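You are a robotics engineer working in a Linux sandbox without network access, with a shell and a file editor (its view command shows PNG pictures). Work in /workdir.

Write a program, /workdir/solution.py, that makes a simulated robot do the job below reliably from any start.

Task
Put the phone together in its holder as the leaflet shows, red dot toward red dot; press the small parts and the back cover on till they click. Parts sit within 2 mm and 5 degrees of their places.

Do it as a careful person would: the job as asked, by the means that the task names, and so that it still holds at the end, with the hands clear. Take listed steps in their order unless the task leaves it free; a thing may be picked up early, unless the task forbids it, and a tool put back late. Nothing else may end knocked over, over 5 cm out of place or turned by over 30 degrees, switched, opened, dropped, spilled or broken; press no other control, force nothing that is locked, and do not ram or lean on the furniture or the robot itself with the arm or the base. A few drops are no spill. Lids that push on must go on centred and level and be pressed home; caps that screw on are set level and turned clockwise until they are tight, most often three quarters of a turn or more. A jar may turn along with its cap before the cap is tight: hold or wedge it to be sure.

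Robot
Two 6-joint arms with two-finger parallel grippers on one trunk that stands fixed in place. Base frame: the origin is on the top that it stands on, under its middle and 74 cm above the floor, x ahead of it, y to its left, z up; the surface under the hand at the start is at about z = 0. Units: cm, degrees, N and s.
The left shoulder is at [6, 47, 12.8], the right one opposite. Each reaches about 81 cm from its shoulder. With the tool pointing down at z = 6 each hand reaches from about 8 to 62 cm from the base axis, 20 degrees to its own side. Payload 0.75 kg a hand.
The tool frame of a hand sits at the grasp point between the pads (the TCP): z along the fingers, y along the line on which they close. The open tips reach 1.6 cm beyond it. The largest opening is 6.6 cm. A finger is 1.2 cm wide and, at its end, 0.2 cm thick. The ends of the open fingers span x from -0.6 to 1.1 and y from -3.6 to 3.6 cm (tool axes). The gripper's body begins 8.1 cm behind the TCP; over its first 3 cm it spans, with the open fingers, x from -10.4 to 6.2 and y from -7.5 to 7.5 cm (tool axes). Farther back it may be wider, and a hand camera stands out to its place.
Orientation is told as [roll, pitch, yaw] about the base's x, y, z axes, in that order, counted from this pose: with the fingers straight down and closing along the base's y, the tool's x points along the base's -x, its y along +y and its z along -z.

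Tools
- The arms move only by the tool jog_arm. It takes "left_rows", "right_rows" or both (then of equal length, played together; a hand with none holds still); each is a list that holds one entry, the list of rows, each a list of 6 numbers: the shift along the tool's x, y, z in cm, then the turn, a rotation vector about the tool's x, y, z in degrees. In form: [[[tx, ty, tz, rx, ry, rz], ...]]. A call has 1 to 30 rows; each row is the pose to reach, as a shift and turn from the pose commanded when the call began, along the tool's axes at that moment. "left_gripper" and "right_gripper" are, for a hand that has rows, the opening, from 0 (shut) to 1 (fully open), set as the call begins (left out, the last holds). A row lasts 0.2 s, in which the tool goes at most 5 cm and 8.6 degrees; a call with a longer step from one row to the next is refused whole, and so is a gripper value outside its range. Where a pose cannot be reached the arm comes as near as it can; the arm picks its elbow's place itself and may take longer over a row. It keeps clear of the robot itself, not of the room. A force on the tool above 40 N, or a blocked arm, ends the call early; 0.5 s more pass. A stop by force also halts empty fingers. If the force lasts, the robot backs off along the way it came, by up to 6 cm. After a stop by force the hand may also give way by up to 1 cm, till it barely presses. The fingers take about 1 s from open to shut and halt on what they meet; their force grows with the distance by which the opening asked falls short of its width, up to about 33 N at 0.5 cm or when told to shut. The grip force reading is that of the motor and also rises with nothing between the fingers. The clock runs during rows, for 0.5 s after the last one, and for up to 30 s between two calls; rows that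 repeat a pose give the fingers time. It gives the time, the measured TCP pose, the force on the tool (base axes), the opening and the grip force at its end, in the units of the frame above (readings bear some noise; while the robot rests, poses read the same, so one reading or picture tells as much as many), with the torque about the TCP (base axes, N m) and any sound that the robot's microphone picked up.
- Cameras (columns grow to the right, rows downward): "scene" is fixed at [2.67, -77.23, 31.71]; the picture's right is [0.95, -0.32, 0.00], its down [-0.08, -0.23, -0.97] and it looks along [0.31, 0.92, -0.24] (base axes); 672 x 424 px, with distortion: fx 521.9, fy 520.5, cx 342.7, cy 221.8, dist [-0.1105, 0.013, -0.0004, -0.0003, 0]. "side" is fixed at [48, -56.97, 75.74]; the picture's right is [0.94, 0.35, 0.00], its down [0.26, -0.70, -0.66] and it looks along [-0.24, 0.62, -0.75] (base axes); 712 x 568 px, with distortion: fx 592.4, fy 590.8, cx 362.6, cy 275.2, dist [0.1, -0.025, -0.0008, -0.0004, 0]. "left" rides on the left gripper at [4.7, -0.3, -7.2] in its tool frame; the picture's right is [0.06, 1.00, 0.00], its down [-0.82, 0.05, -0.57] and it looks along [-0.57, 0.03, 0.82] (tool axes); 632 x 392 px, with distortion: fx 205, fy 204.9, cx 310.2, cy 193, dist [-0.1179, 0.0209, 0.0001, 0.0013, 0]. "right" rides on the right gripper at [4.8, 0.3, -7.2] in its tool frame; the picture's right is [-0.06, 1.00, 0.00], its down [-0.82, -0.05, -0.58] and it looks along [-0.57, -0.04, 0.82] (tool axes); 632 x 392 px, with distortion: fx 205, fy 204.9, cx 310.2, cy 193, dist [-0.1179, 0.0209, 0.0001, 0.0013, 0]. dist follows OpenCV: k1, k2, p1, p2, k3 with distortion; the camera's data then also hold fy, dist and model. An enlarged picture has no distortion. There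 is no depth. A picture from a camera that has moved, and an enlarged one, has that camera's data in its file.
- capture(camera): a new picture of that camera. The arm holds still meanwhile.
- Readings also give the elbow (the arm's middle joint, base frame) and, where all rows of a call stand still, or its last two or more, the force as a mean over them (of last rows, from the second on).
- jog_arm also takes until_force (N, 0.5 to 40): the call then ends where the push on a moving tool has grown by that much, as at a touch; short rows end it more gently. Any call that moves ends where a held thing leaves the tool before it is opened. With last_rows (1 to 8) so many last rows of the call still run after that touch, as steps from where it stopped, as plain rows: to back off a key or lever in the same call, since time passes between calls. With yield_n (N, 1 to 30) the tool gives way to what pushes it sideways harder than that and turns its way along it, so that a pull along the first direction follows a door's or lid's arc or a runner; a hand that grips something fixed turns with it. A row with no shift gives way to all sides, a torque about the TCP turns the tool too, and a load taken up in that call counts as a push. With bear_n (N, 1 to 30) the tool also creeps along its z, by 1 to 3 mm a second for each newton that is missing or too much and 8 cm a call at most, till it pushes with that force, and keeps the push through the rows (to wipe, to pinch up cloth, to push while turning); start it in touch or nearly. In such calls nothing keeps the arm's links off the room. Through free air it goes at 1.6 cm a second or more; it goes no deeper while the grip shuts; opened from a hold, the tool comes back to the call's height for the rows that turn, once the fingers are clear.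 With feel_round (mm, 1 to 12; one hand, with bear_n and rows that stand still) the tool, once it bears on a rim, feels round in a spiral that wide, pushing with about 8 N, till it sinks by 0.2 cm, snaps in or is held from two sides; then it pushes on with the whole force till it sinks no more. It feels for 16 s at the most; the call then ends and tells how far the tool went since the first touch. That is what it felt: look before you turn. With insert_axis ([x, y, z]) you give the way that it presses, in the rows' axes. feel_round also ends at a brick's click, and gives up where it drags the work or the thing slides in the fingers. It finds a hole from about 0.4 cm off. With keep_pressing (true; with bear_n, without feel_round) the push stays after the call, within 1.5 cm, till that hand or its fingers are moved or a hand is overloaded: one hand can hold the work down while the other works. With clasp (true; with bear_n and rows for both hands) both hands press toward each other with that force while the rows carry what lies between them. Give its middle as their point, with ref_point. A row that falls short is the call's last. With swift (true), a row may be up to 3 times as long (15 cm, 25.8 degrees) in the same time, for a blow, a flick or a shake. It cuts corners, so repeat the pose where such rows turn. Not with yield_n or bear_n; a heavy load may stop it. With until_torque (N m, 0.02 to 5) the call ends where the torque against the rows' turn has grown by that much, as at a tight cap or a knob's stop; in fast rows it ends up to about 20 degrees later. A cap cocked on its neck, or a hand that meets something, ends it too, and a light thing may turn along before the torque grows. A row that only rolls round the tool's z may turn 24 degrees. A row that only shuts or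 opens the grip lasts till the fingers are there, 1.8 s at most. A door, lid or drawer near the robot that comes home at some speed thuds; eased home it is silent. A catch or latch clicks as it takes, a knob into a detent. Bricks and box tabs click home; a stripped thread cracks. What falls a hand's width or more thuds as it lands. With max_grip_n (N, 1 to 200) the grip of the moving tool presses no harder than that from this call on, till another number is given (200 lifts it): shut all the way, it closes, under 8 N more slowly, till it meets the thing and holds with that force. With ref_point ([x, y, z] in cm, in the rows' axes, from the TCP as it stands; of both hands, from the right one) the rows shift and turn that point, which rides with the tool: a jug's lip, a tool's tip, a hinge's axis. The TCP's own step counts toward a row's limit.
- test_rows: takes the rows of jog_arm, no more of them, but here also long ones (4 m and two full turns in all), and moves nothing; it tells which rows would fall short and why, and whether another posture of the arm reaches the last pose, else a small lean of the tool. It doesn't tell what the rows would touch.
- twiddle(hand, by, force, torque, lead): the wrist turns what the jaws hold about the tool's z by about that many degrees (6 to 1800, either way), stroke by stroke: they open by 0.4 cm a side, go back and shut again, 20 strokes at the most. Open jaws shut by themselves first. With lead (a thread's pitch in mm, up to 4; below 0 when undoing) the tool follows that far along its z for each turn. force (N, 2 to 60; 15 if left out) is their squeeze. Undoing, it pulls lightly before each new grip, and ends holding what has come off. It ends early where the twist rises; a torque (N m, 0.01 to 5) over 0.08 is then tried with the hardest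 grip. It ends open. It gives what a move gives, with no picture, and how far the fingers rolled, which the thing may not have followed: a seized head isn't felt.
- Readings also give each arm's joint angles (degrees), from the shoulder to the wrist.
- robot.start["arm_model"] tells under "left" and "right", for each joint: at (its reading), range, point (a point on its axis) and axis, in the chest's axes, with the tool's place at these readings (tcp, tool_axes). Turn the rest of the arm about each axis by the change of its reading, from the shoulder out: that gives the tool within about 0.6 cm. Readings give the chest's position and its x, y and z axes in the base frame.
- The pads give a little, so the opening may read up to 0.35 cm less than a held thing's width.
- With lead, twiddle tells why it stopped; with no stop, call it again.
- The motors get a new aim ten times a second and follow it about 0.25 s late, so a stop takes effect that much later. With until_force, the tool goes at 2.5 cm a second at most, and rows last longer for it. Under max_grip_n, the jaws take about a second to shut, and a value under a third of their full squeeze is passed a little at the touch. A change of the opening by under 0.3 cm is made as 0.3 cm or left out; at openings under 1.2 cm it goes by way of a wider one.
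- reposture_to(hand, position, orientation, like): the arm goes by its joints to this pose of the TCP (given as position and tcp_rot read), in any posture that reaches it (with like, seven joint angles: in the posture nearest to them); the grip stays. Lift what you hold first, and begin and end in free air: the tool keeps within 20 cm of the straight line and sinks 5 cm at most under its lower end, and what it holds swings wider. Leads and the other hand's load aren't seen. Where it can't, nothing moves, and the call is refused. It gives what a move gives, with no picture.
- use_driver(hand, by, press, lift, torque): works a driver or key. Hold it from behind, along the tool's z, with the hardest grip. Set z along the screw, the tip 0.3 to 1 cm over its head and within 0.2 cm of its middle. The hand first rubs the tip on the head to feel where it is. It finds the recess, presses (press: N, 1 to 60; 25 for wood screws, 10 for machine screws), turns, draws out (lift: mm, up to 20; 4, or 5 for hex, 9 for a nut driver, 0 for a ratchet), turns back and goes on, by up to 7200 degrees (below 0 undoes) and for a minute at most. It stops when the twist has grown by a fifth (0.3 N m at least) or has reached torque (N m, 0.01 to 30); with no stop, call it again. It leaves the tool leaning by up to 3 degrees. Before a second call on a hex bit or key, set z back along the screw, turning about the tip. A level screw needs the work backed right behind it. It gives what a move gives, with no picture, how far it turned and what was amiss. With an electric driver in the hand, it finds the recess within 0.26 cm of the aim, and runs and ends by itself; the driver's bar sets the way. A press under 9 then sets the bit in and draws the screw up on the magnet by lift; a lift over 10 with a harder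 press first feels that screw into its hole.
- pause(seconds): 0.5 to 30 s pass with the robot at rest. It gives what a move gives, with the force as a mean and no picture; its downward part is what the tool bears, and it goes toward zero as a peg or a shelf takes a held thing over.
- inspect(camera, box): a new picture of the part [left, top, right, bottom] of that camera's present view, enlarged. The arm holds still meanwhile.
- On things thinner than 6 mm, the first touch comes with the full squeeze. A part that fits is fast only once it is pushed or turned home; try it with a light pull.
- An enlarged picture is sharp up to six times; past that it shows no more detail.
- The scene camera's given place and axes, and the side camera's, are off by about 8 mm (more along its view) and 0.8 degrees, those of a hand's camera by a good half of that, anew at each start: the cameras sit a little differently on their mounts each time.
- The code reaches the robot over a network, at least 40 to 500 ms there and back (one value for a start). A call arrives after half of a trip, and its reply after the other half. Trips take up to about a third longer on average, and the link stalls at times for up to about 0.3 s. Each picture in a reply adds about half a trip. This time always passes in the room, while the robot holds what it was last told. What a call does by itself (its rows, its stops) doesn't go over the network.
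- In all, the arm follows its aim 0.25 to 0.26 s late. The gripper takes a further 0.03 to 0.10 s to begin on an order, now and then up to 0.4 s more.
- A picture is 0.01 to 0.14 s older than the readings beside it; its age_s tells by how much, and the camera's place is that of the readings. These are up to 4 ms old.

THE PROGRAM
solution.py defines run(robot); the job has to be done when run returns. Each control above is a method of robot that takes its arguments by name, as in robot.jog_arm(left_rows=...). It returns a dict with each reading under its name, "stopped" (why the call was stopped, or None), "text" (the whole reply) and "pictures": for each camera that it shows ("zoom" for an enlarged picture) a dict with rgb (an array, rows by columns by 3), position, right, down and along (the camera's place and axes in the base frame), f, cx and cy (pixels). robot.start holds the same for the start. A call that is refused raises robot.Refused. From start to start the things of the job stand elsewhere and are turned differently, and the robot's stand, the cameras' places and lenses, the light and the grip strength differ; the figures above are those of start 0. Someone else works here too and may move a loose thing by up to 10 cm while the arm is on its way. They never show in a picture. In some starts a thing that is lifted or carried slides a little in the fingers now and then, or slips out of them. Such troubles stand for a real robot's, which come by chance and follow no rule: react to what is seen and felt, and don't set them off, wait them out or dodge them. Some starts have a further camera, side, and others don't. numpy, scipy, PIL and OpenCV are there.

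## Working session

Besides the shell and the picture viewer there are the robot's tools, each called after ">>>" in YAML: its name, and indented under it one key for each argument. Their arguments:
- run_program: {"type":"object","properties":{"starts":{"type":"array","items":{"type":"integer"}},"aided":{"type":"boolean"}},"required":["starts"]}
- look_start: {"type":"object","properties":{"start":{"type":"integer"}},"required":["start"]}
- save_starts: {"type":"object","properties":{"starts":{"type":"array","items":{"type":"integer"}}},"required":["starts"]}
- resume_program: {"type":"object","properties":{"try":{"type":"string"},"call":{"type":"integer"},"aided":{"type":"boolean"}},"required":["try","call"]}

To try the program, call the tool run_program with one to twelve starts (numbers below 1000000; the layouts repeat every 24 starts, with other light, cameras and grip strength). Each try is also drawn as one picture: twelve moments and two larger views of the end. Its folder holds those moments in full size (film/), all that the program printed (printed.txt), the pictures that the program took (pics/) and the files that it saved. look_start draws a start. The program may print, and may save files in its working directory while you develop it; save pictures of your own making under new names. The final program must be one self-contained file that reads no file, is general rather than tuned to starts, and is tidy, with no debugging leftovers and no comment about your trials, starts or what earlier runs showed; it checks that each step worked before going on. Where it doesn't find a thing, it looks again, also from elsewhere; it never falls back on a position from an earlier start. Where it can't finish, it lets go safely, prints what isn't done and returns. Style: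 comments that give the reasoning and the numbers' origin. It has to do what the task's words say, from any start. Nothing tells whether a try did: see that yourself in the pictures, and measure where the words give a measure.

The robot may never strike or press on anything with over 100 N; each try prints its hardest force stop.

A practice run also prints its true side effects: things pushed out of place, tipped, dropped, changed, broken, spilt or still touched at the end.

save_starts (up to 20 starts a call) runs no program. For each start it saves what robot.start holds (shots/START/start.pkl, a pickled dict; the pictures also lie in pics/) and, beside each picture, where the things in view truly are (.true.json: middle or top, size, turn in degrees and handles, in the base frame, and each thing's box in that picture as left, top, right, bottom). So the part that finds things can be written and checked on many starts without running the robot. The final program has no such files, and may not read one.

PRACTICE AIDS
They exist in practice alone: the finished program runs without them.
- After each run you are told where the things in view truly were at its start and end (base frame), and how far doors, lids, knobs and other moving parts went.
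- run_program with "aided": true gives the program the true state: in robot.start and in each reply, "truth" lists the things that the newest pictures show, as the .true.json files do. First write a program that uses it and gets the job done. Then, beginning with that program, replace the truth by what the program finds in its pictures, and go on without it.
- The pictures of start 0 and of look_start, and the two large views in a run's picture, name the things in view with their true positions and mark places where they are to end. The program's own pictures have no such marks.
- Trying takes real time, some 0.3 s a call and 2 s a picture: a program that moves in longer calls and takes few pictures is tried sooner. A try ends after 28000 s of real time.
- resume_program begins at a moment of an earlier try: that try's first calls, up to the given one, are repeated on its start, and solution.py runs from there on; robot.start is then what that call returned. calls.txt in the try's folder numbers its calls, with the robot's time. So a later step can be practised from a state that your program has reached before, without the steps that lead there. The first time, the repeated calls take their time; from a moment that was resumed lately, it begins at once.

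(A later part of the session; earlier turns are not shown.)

```bash
cd /workdir/dev; cat src/f_job.py
```

```text
# ---------------------------------------------------------------- the job

TRANSIT = 6.0  # height of the fingertips on the way: well over the holder with all on it
OVERLAP = 0.75  # how far the fingertips reach down past a part's rim: it may slide by 0.5 cm
OWN = np.eye(4)
# How far a thing may be from where it is expected (cm and degrees, in its own frame).
LYING = [0.04, 0.04, 0.001, 0.01, 0.01, 0.7]
HELD, SLID = [0.1, 0.04, 0.03, 0.5, 1.5, 1.0], [0.1, 0.1, 0.5, 6, 6, 2]
LET_GO, ASKEW = [0.1, 0.1, 0.03, 1, 1, 3], [0.4, 0.4, 0.3, 8, 8, 10]
HOME = [0.04, 0.04, 0.02, 0.3, 0.3, 1.5]
FINE = (0.12, 0.07, 0.04, 0.03)  # search widths (cm) for edges that are about where expected


class Job:
    def __init__(self, robot):
        self.link = Link(robot)
        self.arms = {side: Arm(self.link, side) for side in BOARDS}
        self.holder = Thing("holder", HOLDER)
        self.things = {"holder": self.holder}
        for side, size in BOARDS.items():
            self.things[side] = Thing(side, board(*size))
        for step in STEPS:
            self.things[step.name] = Thing(step.name, SHAPES[step.name], self.things[step.board],
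                                           pose(*step.slot, PEDESTAL), LYING)

    def on(self, site):
        return [thing for thing in self.things.values() if thing.site is site]

    def place_of(self, step):
        """Where a part comes to rest when it is laid in."""
        return self.things[step.seat].pose @ pose(*step.place) @ pose(z=step.catch)

    def lose(self, part, why):
        """From now on the part is its own site, which has to be searched for."""
        part.put(None, part.pose)
        raise Trouble(f"the {part.name} {why}")

    # ---- looking

    def survey(self, arm, site):
        """Finds a board or the holder from high above."""
        holder = site is self.holder
        size, height, side = ((15.3, 7.7), PAD, 0) if holder else (BOARDS[site.name], 0.4, arm.sign)
        for x, y in ((24, 3), (16, 0), (32, 6)) if holder else ((24, 24), (15, 24), (32, 30), (22, 38)):
            arm.travel(pose(x, y * arm.sign, 26 if holder else 30))
            view, old = arm.picture(), site.home
            rough = likeliest_place(view, *size, height, side)[1]
            found = []
            for flip in range(0, 360, 90 if abs(size[0] - size[1]) < 2 else 180):
                site.put(None, rough @ pose(yaw=flip))
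                loose = {site: ([1.5, 1.5, 1.5, 4, 4, 4], inv(site.pose) @ view.pose)}
                fit([view], [site], loose, (2, 1.4, 0.8, 0.5))
                share = fit([view], self.on(site), loose, (0.7, 0.5, 0.3))
                # The holder's ends differ by the red dot alone.
                dot = view.colours(view.project(apply(site.local, [[[8.7, 0, 0.87]]])))[0, 0] @ RED
                found.append((dot if holder else share, max(share, site.share), site.local))
            _, share, seen = max(found, key=lambda candidate: candidate[0])
            site.put(None, old)
            if share > 0.5:
                if old is None or not holder:
                    # What tilts the site in the picture is the hand's own error.
                    hand = pose(*arm.pose[:3, 3])
                    upright = twist([0, 0, 0, *np.degrees(np.cross(seen[:3, 2], [0, 0, 1]))])
                    level = hand @ upright @ inv(hand) @ seen
                    site.home = pose(*level[:2, 3], 0, yaw_of(level))
                    arm.errors.pop(site.name, None)
                site.local = seen
                arm.correct([view], site)
                return
        raise Trouble(f"the {site.name} {'was' if holder else 'board was'} not found")

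    def locate(self, arm, site):
        """Measures the hand's pose from the whole picture, after a long move."""
        view, found = arm.picture().without(self.on(arm)), []
        loose = {site: ([1, 1, 0.5, 1.5, 1.5, 1.5], inv(site.home) @ arm.pose)}
        for x, y, coarse in ((0, 0, 0), (0, 0, 1), (1, 0, 0), (-1, 0, 0), (0, 1, 0), (0, -1, 0)):
            site.local = pose(x, y) @ site.home
            if coarse:
                fit([view], [site], loose, (3, 2.5, 2, 1.4, 1))
            share = fit([view], self.on(site), loose, (1, 0.7, 0.5, 0.35, 0.2, 0.1))
            # A part that is missing must not hide that the site itself fits.
            found.append((max(share, 0.7 * site.share), site.local))
            if share > 0.75:
                break
        share, seen = max(found, key=lambda candidate: candidate[0])
        site.local = seen if share > 0.45 else site.home
        arm.correct([view], site)
        return view if share > 0.45 else None

    def look(self, arm, site, at, doubt=0.3, unsure=()):
        """Measures the hand's pose finely from a thing and what is round it; these may have moved too.

        What the hand holds is measured as well. Things whose place is unsure are left out.
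        """
        view = arm.picture(at.corners(max(1.2, 3.5 - at.shape.half.max())))
        for part in self.on(arm):
            self.check_hold(arm, part, view)
        rest, things = view.without([*self.on(arm), *unsure]), [t for t in self.on(site) if t not in unsure]
        loose = {site: (doubt * np.array([1, 1, 0.7, 1.5, 1.5, 2]), inv(site.home) @ arm.pose)}
        fit([rest], things, loose, doubt * np.array([1.5, 1, 0.6]))
        loose.update({thing: (thing.play, OWN) for thing in things if thing.play})
        if fit([rest], things, loose, FINE) < 0.3:
            site.local = site.home
            raise Trouble(f"the {arm.side} hand lost sight of the {site.name}")
        arm.correct([view], site)
        return view

    def measure(self, view, thing, play, far_play=None):
        """Measures a thing's pose in a view whose own pose is known; returns how well it fits.

        far_play is tried too, from several sides, and taken where it fits clearly better.
        """
        others = [other for other in self.on(thing.site) if other is not thing]
        best = fit([view], [thing], {thing: (play, OWN)}, FINE, others), thing.local
        bar = best[0] + 0.08
        for seed in (np.zeros(3), *np.eye(3), *-np.eye(3)) if far_play else ():
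            if bar > 0.95:
                break
            thing.local = thing.home @ pose(*seed * far_play[:3])
            share = fit([view], [thing], {thing: (far_play, OWN)}, (0.5, 0.35, 0.2, *FINE), others)
            if share > bar:
                best, bar = (share, thing.local), share + 0.02
        thing.share, thing.local = best
        return thing.share

    def check_hold(self, arm, part, view):
        """Measures a part in the fingers, where it may have slid or from which it may be gone."""
        if arm.reading("opening") < 0.4:
            self.lose(part, "slipped out of the fingers")
        if self.measure(view, part, HELD, SLID) < 0.4:
            raise Trouble(f"the {part.name} is not seen well in the fingers")
        # The camera looks at it aslant, so a slide down would pass for a shift sideways.
        if np.linalg.norm((inv(part.home) @ part.local)[:3, 3]) > 0.08:
            self.measure(view, part, SLID)
            part.home = part.local

    def search(self, arm, part):
        """Looks for a part round the place where it was last, and makes it a site there."""
        last = part.home
        known = [thing.pose[:3, 3] for thing in self.things.values()
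                 if thing.base and np.abs(thing.shape.half / part.shape.half - 1).max() < 0.3]
        self.clear(arm)
        arm.grip(FULL_OPENING)
        for y in last[1, 3] + np.array([0, 12, -12]) * arm.sign:
            # The leaflet stands some 15 cm behind the holder; the camera sees wide to both sides.
            x = np.clip(last[0, 3], 15, self.holder.home[0, 3] + 6)
            arm.travel(pose(x, y, 15, -90 * arm.sign))
            for x in last[0, 3] + np.array([0, 13, -13]):
                wide = arm.picture(rectangle(pose(x, y), *[8 + part.shape.half.max() / 2] * 2))
                for rough in likely_poses(wide, part.shape, (x, y), 7.5, 3):
                    part.put(None, rough)
                    if all(np.linalg.norm((place - rough[:3, 3])[:2]) > 1.2 for place in known):
                        if self.recognise(arm, part, yaw_of(last)):
                            return
        part.put(None, last)
        raise Trouble(f"the {part.name} was not found")

    def recognise(self, arm, part, yaw):
        """Tries a part's rough pose on a close picture. Of turns that fit alike, the nearest to yaw wins."""
        view, rough, found = arm.picture(part.corners(1.5)), part.home, []
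        for flip in range(0, 360, 90 if np.ptp(part.shape.half) < 0.1 else 180):
            part.put(None, rough @ pose(yaw=flip))
            level = [0.5, 0.5, 0.8, 1, 1, 10]
            fit([view], [part], {part: (level, OWN)}, (0.5, 0.35, 0.2))
            share = self.measure(view, part, level, [0.5, 0.5, 0.8, 12, 12, 10])
            found.append((share - abs(wrap(yaw_of(part.local) - yaw)) / 1500, share, part.local))
        _, share, seen = max(found, key=lambda candidate: candidate[0])
        if share > 0.7:
            part.put(None, seen)
            arm.errors.pop(part.name, None)
            arm.correct([view], part)
        return share > 0.7

    # ---- moving

    def rise(self, arm):
        if arm.pose[2, 3] < TRANSIT - 1:
            arm.travel(pose(z=TRANSIT - arm.pose[2, 3]) @ arm.pose, 1.5)

    def park(self, arm):
        self.rise(arm)
        arm.travel(pose(28, 42 * arm.sign, 22), 4)

    def clear(self, arm):
        """Takes the other arm out of this one's way, and this one up."""
        for other in self.arms.values():
            if other is not arm and (other.pose[1, 3] * other.sign < 38 or other.pose[2, 3] < 15):
                self.park(other)
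        self.rise(arm)

    def approach(self, arm, site, goal, opening=None):
        """Brings the hand over goal at the height for transit."""
        self.clear(arm)
        over = pose(z=TRANSIT - goal[2, 3]) @ goal
        arm.recall(site, over)
        arm.travel(over, opening=opening)
        arm.aim(arm.command)

    def arrive(self, arm, site, goal, opening=None):
        """Approaches goal, given in the site's frame, and returns a view of the site from there."""
        for again in (False, True):
            if again:
                self.clear(arm)
                self.survey(arm, site)
            self.approach(arm, site, site.pose @ goal, opening)
            view = self.locate(arm, site)
            if view:
                return view
            if site.name in SHAPES:
                break
        raise Trouble(f"the {arm.side} hand does not see the {site.name}")

    def hand_on(self, arm, step, spot, turned, beside=0.0):
        """The hand's pose in a part's frame, leaning as far as the reach to its seat calls for.

        The lowest corner of leaning fingers is what touches, so that comes to the spot, or beside
        it by this much toward the low side.
        """
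        seat, error = self.place_of(step), (arm.shift, arm.turn)
        arm.recall(self.holder, seat)
        upright = min((pose(*spot, 90 * turned + flip) for flip in (0, 180)),
                      key=lambda T: abs(arm.wound(seat @ T)))
        lean = arm.lean_for(pose(z=1) @ seat @ upright, [0, 1, 0], EASY_STRETCH)
        arm.shift, arm.turn = error
        low = -np.sign(lean[2, 0]) * min(1, tilt_of(lean) / 5)
        hand = upright @ pose(low * beside) @ lean @ pose(-0.5 * low)
        return pose(z=spot[2] - lowest(hand)) @ hand

    def rehearse(self, arm, step, grip):
        """Measures the arm's error at the place of a part that will hide the holder."""
        goal = pose(z=1.3) @ self.place_of(step) @ grip
        self.arrive(arm, self.holder, inv(self.holder.pose) @ goal, FULL_OPENING)
        arm.travel(goal, 1.0)
        self.look(arm, self.holder, self.holder)

    def pick(self, arm, step, turned):
        part = self.things[step.name]
        site, stray = part.site, part.base is None
        # A stray lies on something, so the fingertips go down till they meet that.
        depth = FOOT - 0.2 if stray else step.rim - OVERLAP
        grip, width = self.hand_on(arm, step, (0, 0, depth), turned, 0.15), 2 * part.shape.half[1 - turned]
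        if part.shape.half.max() > 5 and not stray:
            self.rehearse(arm, step, grip)

        def hand_at(height):
            """The grip, drawn back till the fingertips are this high over the part's rim."""
            return part.pose @ pose(z=step.rim - depth + height) @ grip

        view = self.arrive(arm, site, inv(site.pose) @ hand_at(0), min(FULL_OPENING, width + 1.0))
        if not stray and self.measure(view, part, LYING, [0.6, 0.6, 0.001, 0.01, 0.01, 8]) < 0.5:
            self.lose(part, "is not in its place on the board")
        part.home = part.local
        arm.travel(hand_at(1.3), 1.5)
        self.look(arm, site, part)
        arm.settle(hand_at(0.5), 0.1, 0.15)
        self.look(arm, site, part, 0.12)
        if part.share < 0.5:
            self.lose(part, "is not where it was")
        if FULL_OPENING - width < 0.5:
            arm.settle(hand_at(0.15), 0.04, 0.06, lane=0.1)
            self.look(arm, site, part, 0.08)
            arm.settle(part.pose @ grip, 0.1, 0.06, lane=0.06)
        elif stray:
            arm.settle(hand_at(0.1), 0.1, 0.08)
            arm.settle(part.pose @ grip, 0.1, 0.05, lane=0.12)
        else:
            arm.settle(hand_at(-0.2), 0.12, 0.15)
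            arm.settle(part.pose @ grip, 0.1, 0.07)
        arm.grip(0)
        # The pads give, so the opening reads up to 0.35 cm short.
        if not -0.45 < arm.reading("opening") - width < 0.15:
            self.lose(part, "was not caught by the fingers")
        if not stray:
            part.play = [0.15, 0.15, 0.01, 0.5, 0.5, 2]
        self.look(arm, site, part, 0.1)
        part.put(arm, inv(arm.pose) @ part.pose)
        arm.travel(pose(z=2.5) @ arm.pose, 0.7)
        self.check_hold(arm, part, arm.picture(part.corners(0.5)))

    def place(self, arm, step):
        """Lets a part go just over its place: the pockets leave no room for the fingers."""
        part, holder = self.things[step.name], self.holder
        ledge = PAD if step.seat == "holder" else self.things["frame"].pose[2, 3] + WALL
        half = part.shape.half.max()

        def hand_at(height):
            """The hand for the part over its place, this much higher than where it is let go."""
            place = self.place_of(step)
            # A part that has tipped in the fingers is levelled as far as the arm's reach allows.
            lean = arm.lean_for(pose(z=1) @ place @ inv(part.local), [0, 1, 0], FULL_STRETCH)
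            hand = inv(part.local) @ lean
            hand = pose(*-(hand @ part.local)[:3, 3]) @ hand
            sag = apply(hand @ part.local, rectangle(OWN, *part.shape.half))[:, 2].min()
            return pose(z=height + max(0.1 - sag, ledge + 0.13 - lowest(place @ hand))) @ place @ hand

        if half > 5:
            self.approach(arm, holder, hand_at(0))
            arm.recall(holder, hand_at(0))
        else:
            self.arrive(arm, holder, inv(holder.pose) @ hand_at(0))
        self.check_hold(arm, part, arm.picture(part.corners(1.0)))
        arm.travel(hand_at(1.2), 1.0)
        self.look(arm, holder, part)
        arm.settle(hand_at(0.3), 0.1, 0.15)
        self.look(arm, holder, part, 0.12)
        # The pockets and sockets leave 0.35 to 0.5 mm a side.
        turn = min(0.7, np.degrees(0.02 / half))
        for _ in range(4):
            arm.settle(hand_at(0), 0.025, 0.07, turn, lane=0.05)
            self.look(arm, holder, part, 0.05)
            miss = np.abs(arm.miss(hand_at(0)))
            if np.hypot(*miss[:2]) < 0.032 and miss[2] < 0.15 and miss[5] < 1.3 * turn:
                break
        start, width = arm.pose, arm.reading("opening")
        arm.grip(FULL_OPENING)
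        part.put(self.things[step.seat], pose(*step.place) @ pose(z=step.catch), LET_GO)
        if width > 5.9:
            # The open fingers clear the frame and the cover by only 1 mm, so they creep up past them.
            top = self.place_of(step)[2, 3] + step.rim
            arm.settle(pose(z=top + 0.1 - lowest(start)) @ start, 0.1, 0.08, lane=0.07)
        arm.travel(pose(z=1.5) @ start, 0.7)

    def offsets(self, arm, step):
        """Looks at a part that was laid in; returns how far its corners are off their places."""
        part, corners = self.things[step.name], rectangle(OWN, *self.things[step.name].shape.half)
        view = self.look(arm, self.holder, part, unsure=[part])
        if self.measure(view, part, LET_GO, ASKEW) < 0.55:
            self.lose(part, "is not seen in its place")
        return apply(inv(part.home) @ part.local, corners) - corners

    def touch(self, arm, part, hand):
        """Brings the shut fingertips to just over a part that is laid in; hand counts in its frame."""
        if np.linalg.norm((arm.pose - part.pose @ hand)[:2, 3]) > 1.0:
            arm.travel(pose(z=1.3) @ part.pose @ hand, 1.5)
            self.look(arm, self.holder, part, unsure=[part])
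        arm.grip(0)
        arm.settle(pose(z=0.5) @ part.pose @ hand, 0.1, 0.15)
        arm.settle(pose(z=0.12) @ part.pose @ hand, 0.07, 0.08, lane=0.1)

    def press_strip(self):
        """One hand holds the main board down by its shield while the other presses the strip home.

        The strip's catch bears on the main board, which only lies in the frame and would tip: 5 N
        at the far plug, 7.6 cm before the board's edge, need 12 N at the shield, 3.1 cm behind it.
        """
        back = inv(self.things["frame"].pose)
        pressing, holding = sorted(self.arms.values(), key=lambda arm: apply(back, arm.chain.shoulder)[0])
        for arm, name, spot in ((holding, "shield", pose(1.1, 0.5, 0.093, 180)),
                                (pressing, "connector strip", pose(-1.7, 0, 0.025))):
            # With their tips 8 cm apart, the grippers clear each other when both lean back by 38
            # degrees. The corner on the camera's side is then what touches.
            part, hand = self.things[name], spot @ twist([0, 0, 0, 0, -38, 0]) @ pose(0.5)
            over = pose(z=4) @ part.pose @ pose(-2 * spot[0, 0]) @ hand
            arm.recall(self.holder, over)
            arm.travel(over, 2.0, FULL_OPENING)
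            arm.aim(arm.command)
            if not self.locate(arm, self.holder):
                raise Trouble(f"the {arm.side} hand does not see the holder")
            self.touch(arm, part, hand)
        joints = holding.joints
        holding.bear(joints, 6, 14, 24, 24)
        pressing.push()
        holding.bear(joints, 14, 6, 0)
        self.rise(holding)
        self.park(pressing)
        self.rise(holding)

    def seat(self, arm, step):
        """Checks a part that was laid in, draws it into place where it hangs, and presses it home."""
        part, pressed = self.things[step.name], False
        top = min(part.shape.top, step.rim + 0.1)
        for _ in range(7):
            if arm.pose[2, 3] > TRANSIT - 1:
                hand = self.place_of(step) @ self.hand_on(arm, step, (0, 0, top), step.turned)
                self.arrive(arm, self.holder, inv(self.holder.pose) @ hand, FULL_OPENING)
                arm.travel(pose(z=2) @ hand, 1.0)
            off = self.offsets(arm, step)
            level, high = np.hypot(*off[:, :2].T), np.abs(off[:, 2]).max()
            if self.link.clicked or not step.catch and level.max() < 0.17 and high < 0.17:
                part.home, part.play = pose(*step.place), HOME if step.catch else LYING
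                part.local = pose(*part.local[:2, 3], step.place[2], yaw_of(part.local))
                return
            if level.max() > 0.8:
                break
            # The sockets' lead-ins take up about 1 mm. After a press in vain it is centred first.
            pressed = step.catch and (level.mean() < 0.07 or level.max() < 0.2 and not pressed)
            if pressed and step.name == "connector strip":
                self.press_strip()
                continue
            # It is drawn at the middle, or toward the corner that is farthest off, which also turns it.
            weights = 0.25 + 0.6 * (level - level.mean()) / (level.sum() + 1e-6) * (not pressed)
            spot = weights @ rectangle(pose(z=top), *part.shape.half)
            self.touch(arm, part, self.hand_on(arm, step, spot, step.turned))
            if pressed:
                arm.push()
            else:
                arm.drag(-self.place_of(step)[:2, :2] @ (weights @ off)[:2], 3 if step.catch else 5)
            arm.travel(pose(z=1.7) @ arm.pose, 0.7)
            arm.grip(FULL_OPENING)
        self.lose(part, "does not go into its place")

    def put_back(self, arm, step):
        """Lets a part go low over the pedestal that it came from."""
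        part, site = self.things[step.name], self.things[step.board]
        hand = pose(*step.slot, PEDESTAL + 0.3) @ inv(part.home)
        self.arrive(arm, site, hand)
        arm.travel(site.pose @ hand, 1.0)
        arm.grip(FULL_OPENING)
        part.put(None, site.pose @ pose(*step.slot, PEDESTAL))
        self.rise(arm)

    def regain(self, arm, part):
        """After a trouble: notes whether the hand still has the part, and takes the hand up."""
        self.link.call("pause", seconds=1.0)
        opening = arm.reading("opening")
        if part.base is arm and opening < 0.4:
            part.put(None, part.pose)
        if part.base is not arm and arm.reading("gripper_force") > 3 and opening > 0.4:
            arm.grip(opening + 0.8)
        self.rise(arm)

    def install(self, step):
        """Takes one part from wherever it is into its place, and starts over from there if need be."""
        arm, part = self.arms[step.board], self.things[step.name]
        self.link.clicked, strays, held = False, 0, 0
        for attempt in range(8):
            try:
                if attempt:
                    self.regain(arm, part)
                held = (held + 1) * (part.base is arm)
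                if held == 2:
                    self.put_back(arm, step)
                if part.base is None:
                    self.search(arm, part)
                    # Something may stand in the fingers' way, so every other time they go across.
                    across, strays = strays % 2 and part.shape.half.max() < 3.2, strays + 1
                    self.pick(arm, step, step.turned != across)
                elif part.base is self.things[step.board]:
                    self.pick(arm, step, step.turned)
                if part.base is arm:
                    self.place(arm, step)
                self.seat(arm, step)
                return
            except Trouble as trouble:
                print(f"Trying again, since {trouble}.")
        raise Trouble(f"the {part.name} could not be put in")

    def prepare(self):
        """Finds each hand camera's place on its hand, then the boards and the holder."""
        for arm in self.arms.values():
            for x, y in ((28, 42), (18, 46), (34, 34)):
                arm.aim(pose(x, y * arm.sign, 22))
                if arm.calibrate():
                    break
            else:
                raise Trouble(f"the {arm.side} camera does not see its fingers")
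        for side, arm in self.arms.items():
            self.survey(arm, self.things[side])
            self.survey(arm, self.holder)
            self.park(arm)

    def finish(self):
        """Puts back what a hand still holds and takes both hands clear."""
        for arm in sorted(self.arms.values(), key=lambda arm: arm.pose[2, 3]):
            try:
                for step in STEPS:
                    if self.things[step.name].base is arm:
                        self.put_back(arm, step)
                self.park(arm)
            except Trouble as trouble:
                print(f"The {arm.side} hand is not clear, since {trouble}.")


def run(robot):
    job, to_do = Job(robot), list(STEPS)
    try:
        job.prepare()
        while to_do:
            job.install(to_do[0])
            print(f"The {to_do.pop(0).name} is in its place.")
    except Trouble as trouble:
        print(f"Giving up, since {trouble}. Not done: {', '.join(step.name for step in to_do)}.")
    job.finish()
```

```bash
cd /workdir/dev; cat src/a_geom.py src/b_edges.py
```

```text
import copy
import re
from dataclasses import dataclass

import cv2
import numpy as np
from scipy.spatial.transform import Rotation

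inv = np.linalg.inv


# ---------------------------------------------------------------- poses (4 x 4, cm, degrees)

def pose(x=0.0, y=0.0, z=0.0, yaw=0.0):
    """A level pose."""
    return twist([x, y, z, 0, 0, yaw])


def twist(v):
    """The pose of a shift (cm) and a rotation vector (degrees)."""
    T = np.eye(4)
    T[:3, :3] = cv2.Rodrigues(np.radians(np.asarray(v[3:], float)))[0]
    T[:3, 3] = v[:3]
    return T


def untwist(T):
    return np.r_[T[:3, 3], Rotation.from_matrix(T[:3, :3]).as_rotvec(degrees=True)]


def frame_of(position, axes):
    """A pose from a place and three axes, which the readings give rounded."""
    T = np.eye(4)
    T[:3, :3] = Rotation.from_matrix(np.array(axes, float).T).as_matrix()
    T[:3, 3] = position
    return T


def apply(T, points):
    return np.asarray(points, float) @ T[:3, :3].T + T[:3, 3]


def yaw_of(T):
    return np.degrees(np.arctan2(T[1, 0], T[0, 0]))


def tilt_of(T):
    return np.degrees(np.arccos(min(1.0, abs(T[2, 2]))))


def wrap(angle, period=360):
    return (angle + period / 2) % period - period / 2


# A hand with its fingers straight down and closing along y.
DOWN = np.diag([-1.0, 1.0, -1.0, 1.0])


# ---------------------------------------------------------------- edge models

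# How the inside of an outline differs from its outside, as a direction in RGB. Only the sign along
# this direction is used, so the light's brightness and colour do not matter. ANY takes every step.
BLUE = np.array([-1.0, 0.0, 1.0]) / np.sqrt(2)
LIGHT = np.ones(3) / np.sqrt(3)
RED = np.array([2.0, -1.0, -1.0]) / np.sqrt(6)
GREEN = np.array([-1.0, 2.0, -1.0]) / np.sqrt(6)
WARM, DARK, ANY = -BLUE, -LIGHT, np.zeros(3)
GRAIN = 6.0  # grey levels: smaller steps are the camera's noise


def spread_over(length, step):
    count = int(np.ceil(length / step - 0.05))
    return (np.arange(count) + 0.5) / max(count, 1)


class Outline:
    """A rectangle with round corners (a circle where they meet), as points on its edge.

    z is one height, or two for an upright side: the height of the edge that shows on the sides
    that face the camera, and on the others. That is (foot, top) for a block, (top, foot) for a pit.
    """

    def __init__(self, x, y, length, width, radius, z, contrast, step=0.1, corners=True):
        a, b = length / 2 - radius, width / 2 - radius
        spots, normals = [], []
        for k, (cx, cy, run) in enumerate([(a, b, b), (-a, b, a), (-a, -b, b), (a, -b, a)]):
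            n = np.array([np.cos(k * np.pi / 2), np.sin(k * np.pi / 2)])
            for s in spread_over(2 * run, step):
                spots.append([cx, cy] + radius * n + 2 * run * s * np.array([n[1], -n[0]]))
                normals.append(n)
            for s in spread_over(radius * np.pi / 2 if corners else 0, step):
                n = np.array([np.cos((k + s) * np.pi / 2), np.sin((k + s) * np.pi / 2)])
                spots.append([cx, cy] + radius * n)
                normals.append(n)
        spots, count = np.array(spots) + [x, y], len(spots)
        self.near, self.far = (np.c_[spots, np.full(count, height)] for height in np.resize(z, 2))
        self.along = np.cross([0, 0, 1.0], np.c_[normals, np.zeros(count)])
        self.contrast = np.tile(contrast, (count, 1))


class Edge:
    """A straight edge that, seen from above, has the thing on its left."""

    def __init__(self, start, end, contrast, step=0.1):
        run = np.subtract(end, start)
        self.near = self.far = start + np.outer(spread_over(np.linalg.norm(run), step), run)
        self.along = np.tile(run / np.linalg.norm(run), (len(self.far), 1))
        self.contrast = np.tile(contrast, (len(self.far), 1))


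class Shape:
    """A rigid thing: its outlines, and boxes (x, y, length, width, foot, top) that hide others."""

    def __init__(self, outlines, boxes=()):
        self.near, self.far, self.along, self.contrast = (
            np.vstack([getattr(outline, name) for outline in outlines])
            for name in ("near", "far", "along", "contrast"))
        self.outward = np.cross(self.along, [0, 0, 1.0])
        self.half, self.top = np.abs(self.far[:, :2]).max(0), self.far[:, 2].max()
        boxes = np.reshape(boxes, (-1, 6))
        self.low = np.c_[boxes[:, :2] - boxes[:, 2:4] / 2, boxes[:, 4]]
        self.high = np.c_[boxes[:, :2] + boxes[:, 2:4] / 2, boxes[:, 5]]

    def hides(self, eye, points, margin):
        """Which points lie behind a box, seen from eye; all in this shape's own frame."""
        ray = eye - points + 1e-9
        grow = np.outer(margin, [1, 1, 0]) - 0.015  # a box does not hide its own edges
        hidden = np.zeros(len(points), bool)
        for low, high in zip(self.low, self.high):
            t0, t1 = ((low - grow - points) / ray).T, ((high + grow - points) / ray).T
            enter, leave = np.maximum.reduce(np.minimum(t0, t1)), np.minimum.reduce(np.maximum(t0, t1))
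            hidden |= (enter < leave) & (leave > 0) & (enter < 1)
        return hidden


class Thing:
    """A thing and where it is, counted from its base: another thing, an arm or the table (None).

    home is where it is expected, play how far it may be from there (3 in cm, 3 in degrees), local
    the newest measurement, and share how much of its outline that measurement found.
    """

    def __init__(self, name, shape, base=None, home=None, play=None):
        self.name, self.shape, self.share = name, shape, 0.0
        self.put(base, home, play)

    def put(self, base, home, play=None):
        self.base, self.home, self.local, self.play = base, home, home, play

    @property
    def pose(self):
        return self.local if self.base is None else self.base.pose @ self.local

    @property
    def stack(self):
        """The thing and all that carries it, down to a board, the holder or an arm."""
        if isinstance(self.base, Thing):
            return [self, *self.base.stack]
        return [self] if self.base is None else [self, self.base]

    @property
    def site(self):
        return self.stack[-1]

    def corners(self, margin):
        return rectangle(self.pose, *self.shape.half + margin)


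def rectangle(T, half_length, half_width):
    return apply(T, [[i * half_length, j * half_width, 0] for i in (1, -1) for j in (1, -1)])


# ---------------------------------------------------------------- pictures

class View:
    """An enlarged picture, which has no distortion, and the pose that its camera is taken to have."""

    def __init__(self, picture, camera):
        self.rgb = np.asarray(picture["rgb"])[..., :3].astype(np.float32)
        self.f, self.centre = picture["f"], np.array([picture["cx"], picture["cy"]])
        self.pose = camera
        self.size = np.array(self.rgb.shape[1::-1])
        self.masked = np.zeros(self.rgb.shape[:2], np.uint8)

    def without(self, things):
        """This view with the outlines of these things masked."""
        view, cover = copy.copy(self), np.zeros_like(self.masked)
        for thing in things:
            shape = thing.shape
            pixels = self.project(apply(thing.pose, np.vstack([shape.near, shape.far, shape.far * [1, 1, 0]])))
            cv2.fillConvexPoly(cover, cv2.convexHull(np.clip(pixels, -9999, 9999).astype(np.int32)), 1)
        view.masked = self.masked | cv2.dilate(cover, np.ones((7, 7), np.uint8))
        return view

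    def local(self, points):
        return (points - self.pose[:3, 3]) @ self.pose[:3, :3]

    def project(self, points):
        local = self.local(points)
        return self.centre + self.f * local[..., :2] / np.maximum(local[..., 2:], 0.1)

    def colours(self, pixels):
        pixels = pixels.astype(np.float32)
        return cv2.remap(self.rgb, pixels[..., 0], pixels[..., 1], cv2.INTER_LINEAR,
                         borderMode=cv2.BORDER_REPLICATE)

    def free(self, pixels):
        """Which pixels lie in the picture and not on the fingers."""
        inside = ((pixels > 3) & (pixels < self.size - 4)).all(-1)
        u, v = np.moveaxis(np.where(inside[..., None], pixels, 0).round().astype(int), -1, 0)
        return inside & (self.masked[v, u] == 0)

    def edges(self, things, others=()):
        """The visible edge points of things: place, direction, contrast and the thing's index."""
        found, eye = [], self.pose[:3, 3]
        for index, thing in enumerate(things):
            shape, T = thing.shape, thing.pose
            facing = ((apply(inv(T), eye) - shape.far) * shape.outward).sum(1) > 0
            points = apply(T, np.where(facing[:, None], shape.near, shape.far))
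            found.append((points, shape.along @ T[:3, :3].T, shape.contrast, np.full(len(points), index)))
        points, along, contrast, owner = (np.concatenate(column) for column in zip(*found))
        keep = self.free(self.project(points))
        for index, thing in enumerate([*things, *others]):
            back, margin = inv(thing.pose), 0.03 * (owner[keep] != index)
            keep[keep] = ~thing.shape.hides(apply(back, eye), apply(back, points[keep]), margin)
        return points[keep], along[keep], contrast[keep], owner[keep]

    def across(self, points, along):
        """The pixels of edge points and their outward normals in the picture."""
        pixels = self.project(points)
        step = self.project(points + 0.01 * along) - pixels
        step /= np.linalg.norm(step, axis=1, keepdims=True) + 1e-12
        return pixels, np.c_[-step[:, 1], step[:, 0]]

    def steps(self, pixels, normals, contrast, reach):
        """Where within reach (pixels) along each normal the colour steps most, and how strongly."""
        if not len(pixels):
            return np.zeros(0), np.zeros(0)
        offsets = np.arange(-reach.max() - 2.5, reach.max() + 2.6, 0.5)
        line = pixels[:, None] + offsets[:, None] * normals[:, None]
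        side = np.c_[normals[:, 1], -normals[:, 0]][:, None]
        profile = sum(self.colours(line + s * side) for s in (-1.2, 0, 1.2)) / 3
        fall = (profile[:, :-4] + profile[:, 1:-3] - profile[:, 3:-1] - profile[:, 4:]) / 2
        strength = np.where(contrast.any(1)[:, None], np.einsum("nkc,nc->nk", fall, contrast),
                            np.linalg.norm(fall, axis=2))
        offsets, middle, reach = offsets[3:-3], strength[:, 1:-1], reach[:, None]
        peak = (middle >= strength[:, :-2]) & (middle > strength[:, 2:]) & (np.abs(offsets) < reach + 1)
        worth = np.where(peak & self.free(line[:, 3:-3]), np.sqrt(np.maximum(middle, 0)), 0)
        best = (worth * np.exp(-0.5 * (offsets / reach) ** 2)).argmax(1)
        row = np.arange(len(best))
        left, mid, right = (strength[row, best + i] for i in range(3))
        fine = 0.25 * (left - right) / np.minimum(left - 2 * mid + right, -1e-6)
        return offsets[best] + np.clip(fine, -0.5, 0.5), worth[row, best] ** 2

    def match(self, things, others, reach):
        """For each visible edge point: its place and owner, how far the picture's edge lies off it
        (cm, within reach), that edge's strength, how a shift of the point counts, and a pixel's size."""
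        points, along, contrast, owner = self.edges(things, others)
        pixels, normals = self.across(points, along)
        local = self.local(points)
        pixel = np.maximum(local[:, 2], 2) / self.f
        offset, strength = self.steps(pixels, normals, contrast, np.clip(reach / pixel, 2, 40))
        pull = np.c_[normals, -(normals * local[:, :2]).sum(1) / local[:, 2]] @ self.pose[:3, :3].T
        return points, owner, offset * pixel, strength, pull, pixel


def fit(views, things, loose, reaches, others=()):
    """Moves the loose things so that the outlines of things fall on the edges in the views.

    loose gives for each thing that may move its play and the frame, in its own, that this play
    counts in. others only hide. reaches holds the search widths in cm, coarse to fine. Returns
    the share of the visible edge points that were found in the end.
    """
    prior = np.diag(1 / np.square(np.concatenate([play for play, _ in loose.values()])))
    carries = np.array([[base in thing.stack for thing in things] for base in loose])
    for reach in reaches:
        matches = [view.match(things, others, reach) for view in views]
        points, owner, offset, strength, pull, pixel = (np.concatenate(column) for column in zip(*matches))
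        slopes, so_far = [], []
        for carried, (thing, (_, pivot)) in zip(carries, loose.items()):
            T = thing.pose @ pivot
            turn = np.radians(np.cross(points - T[:3, 3], pull))
            slopes.append(np.c_[pull @ T[:3, :3], turn @ T[:3, :3]] * carried[owner, None])
            so_far.append(untwist(inv(thing.home @ pivot) @ thing.local @ pivot))
        J, so_far = np.hstack(slopes), np.concatenate(so_far)
        # An edge is good to a third of a pixel and the outlines to 0.1 mm. Some 16 neighbouring
        # points share such an error, so together they count for one.
        scatter = np.hypot(pixel / 3, 0.01)
        trust = np.clip((strength - GRAIN) / (3 * GRAIN), 0, 1) / (16 * scatter ** 2 + (reach / 4) ** 2)
        change = np.zeros(len(prior))
        for width in reach * np.geomspace(1.5, 0.35, 5):
            weight = trust * np.maximum(0, 1 - ((offset - J @ change) / np.maximum(width, 3 * scatter)) ** 2) ** 2
            change = np.linalg.solve(J.T @ (weight[:, None] * J) + prior, J.T @ (weight * offset) - prior @ so_far)
        for move, (thing, (_, pivot)) in zip(change.reshape(-1, 6), loose.items()):
            thing.local = thing.local @ pivot @ twist(move) @ inv(pivot)
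    found = (np.abs(offset - J @ change) < 2.5 * scatter) & (strength > GRAIN)
    for index, thing in enumerate(things):
        thing.share = found[owner == index].sum() / max(12, (owner == index).sum())
    return found.sum() / max(12, len(found))
```

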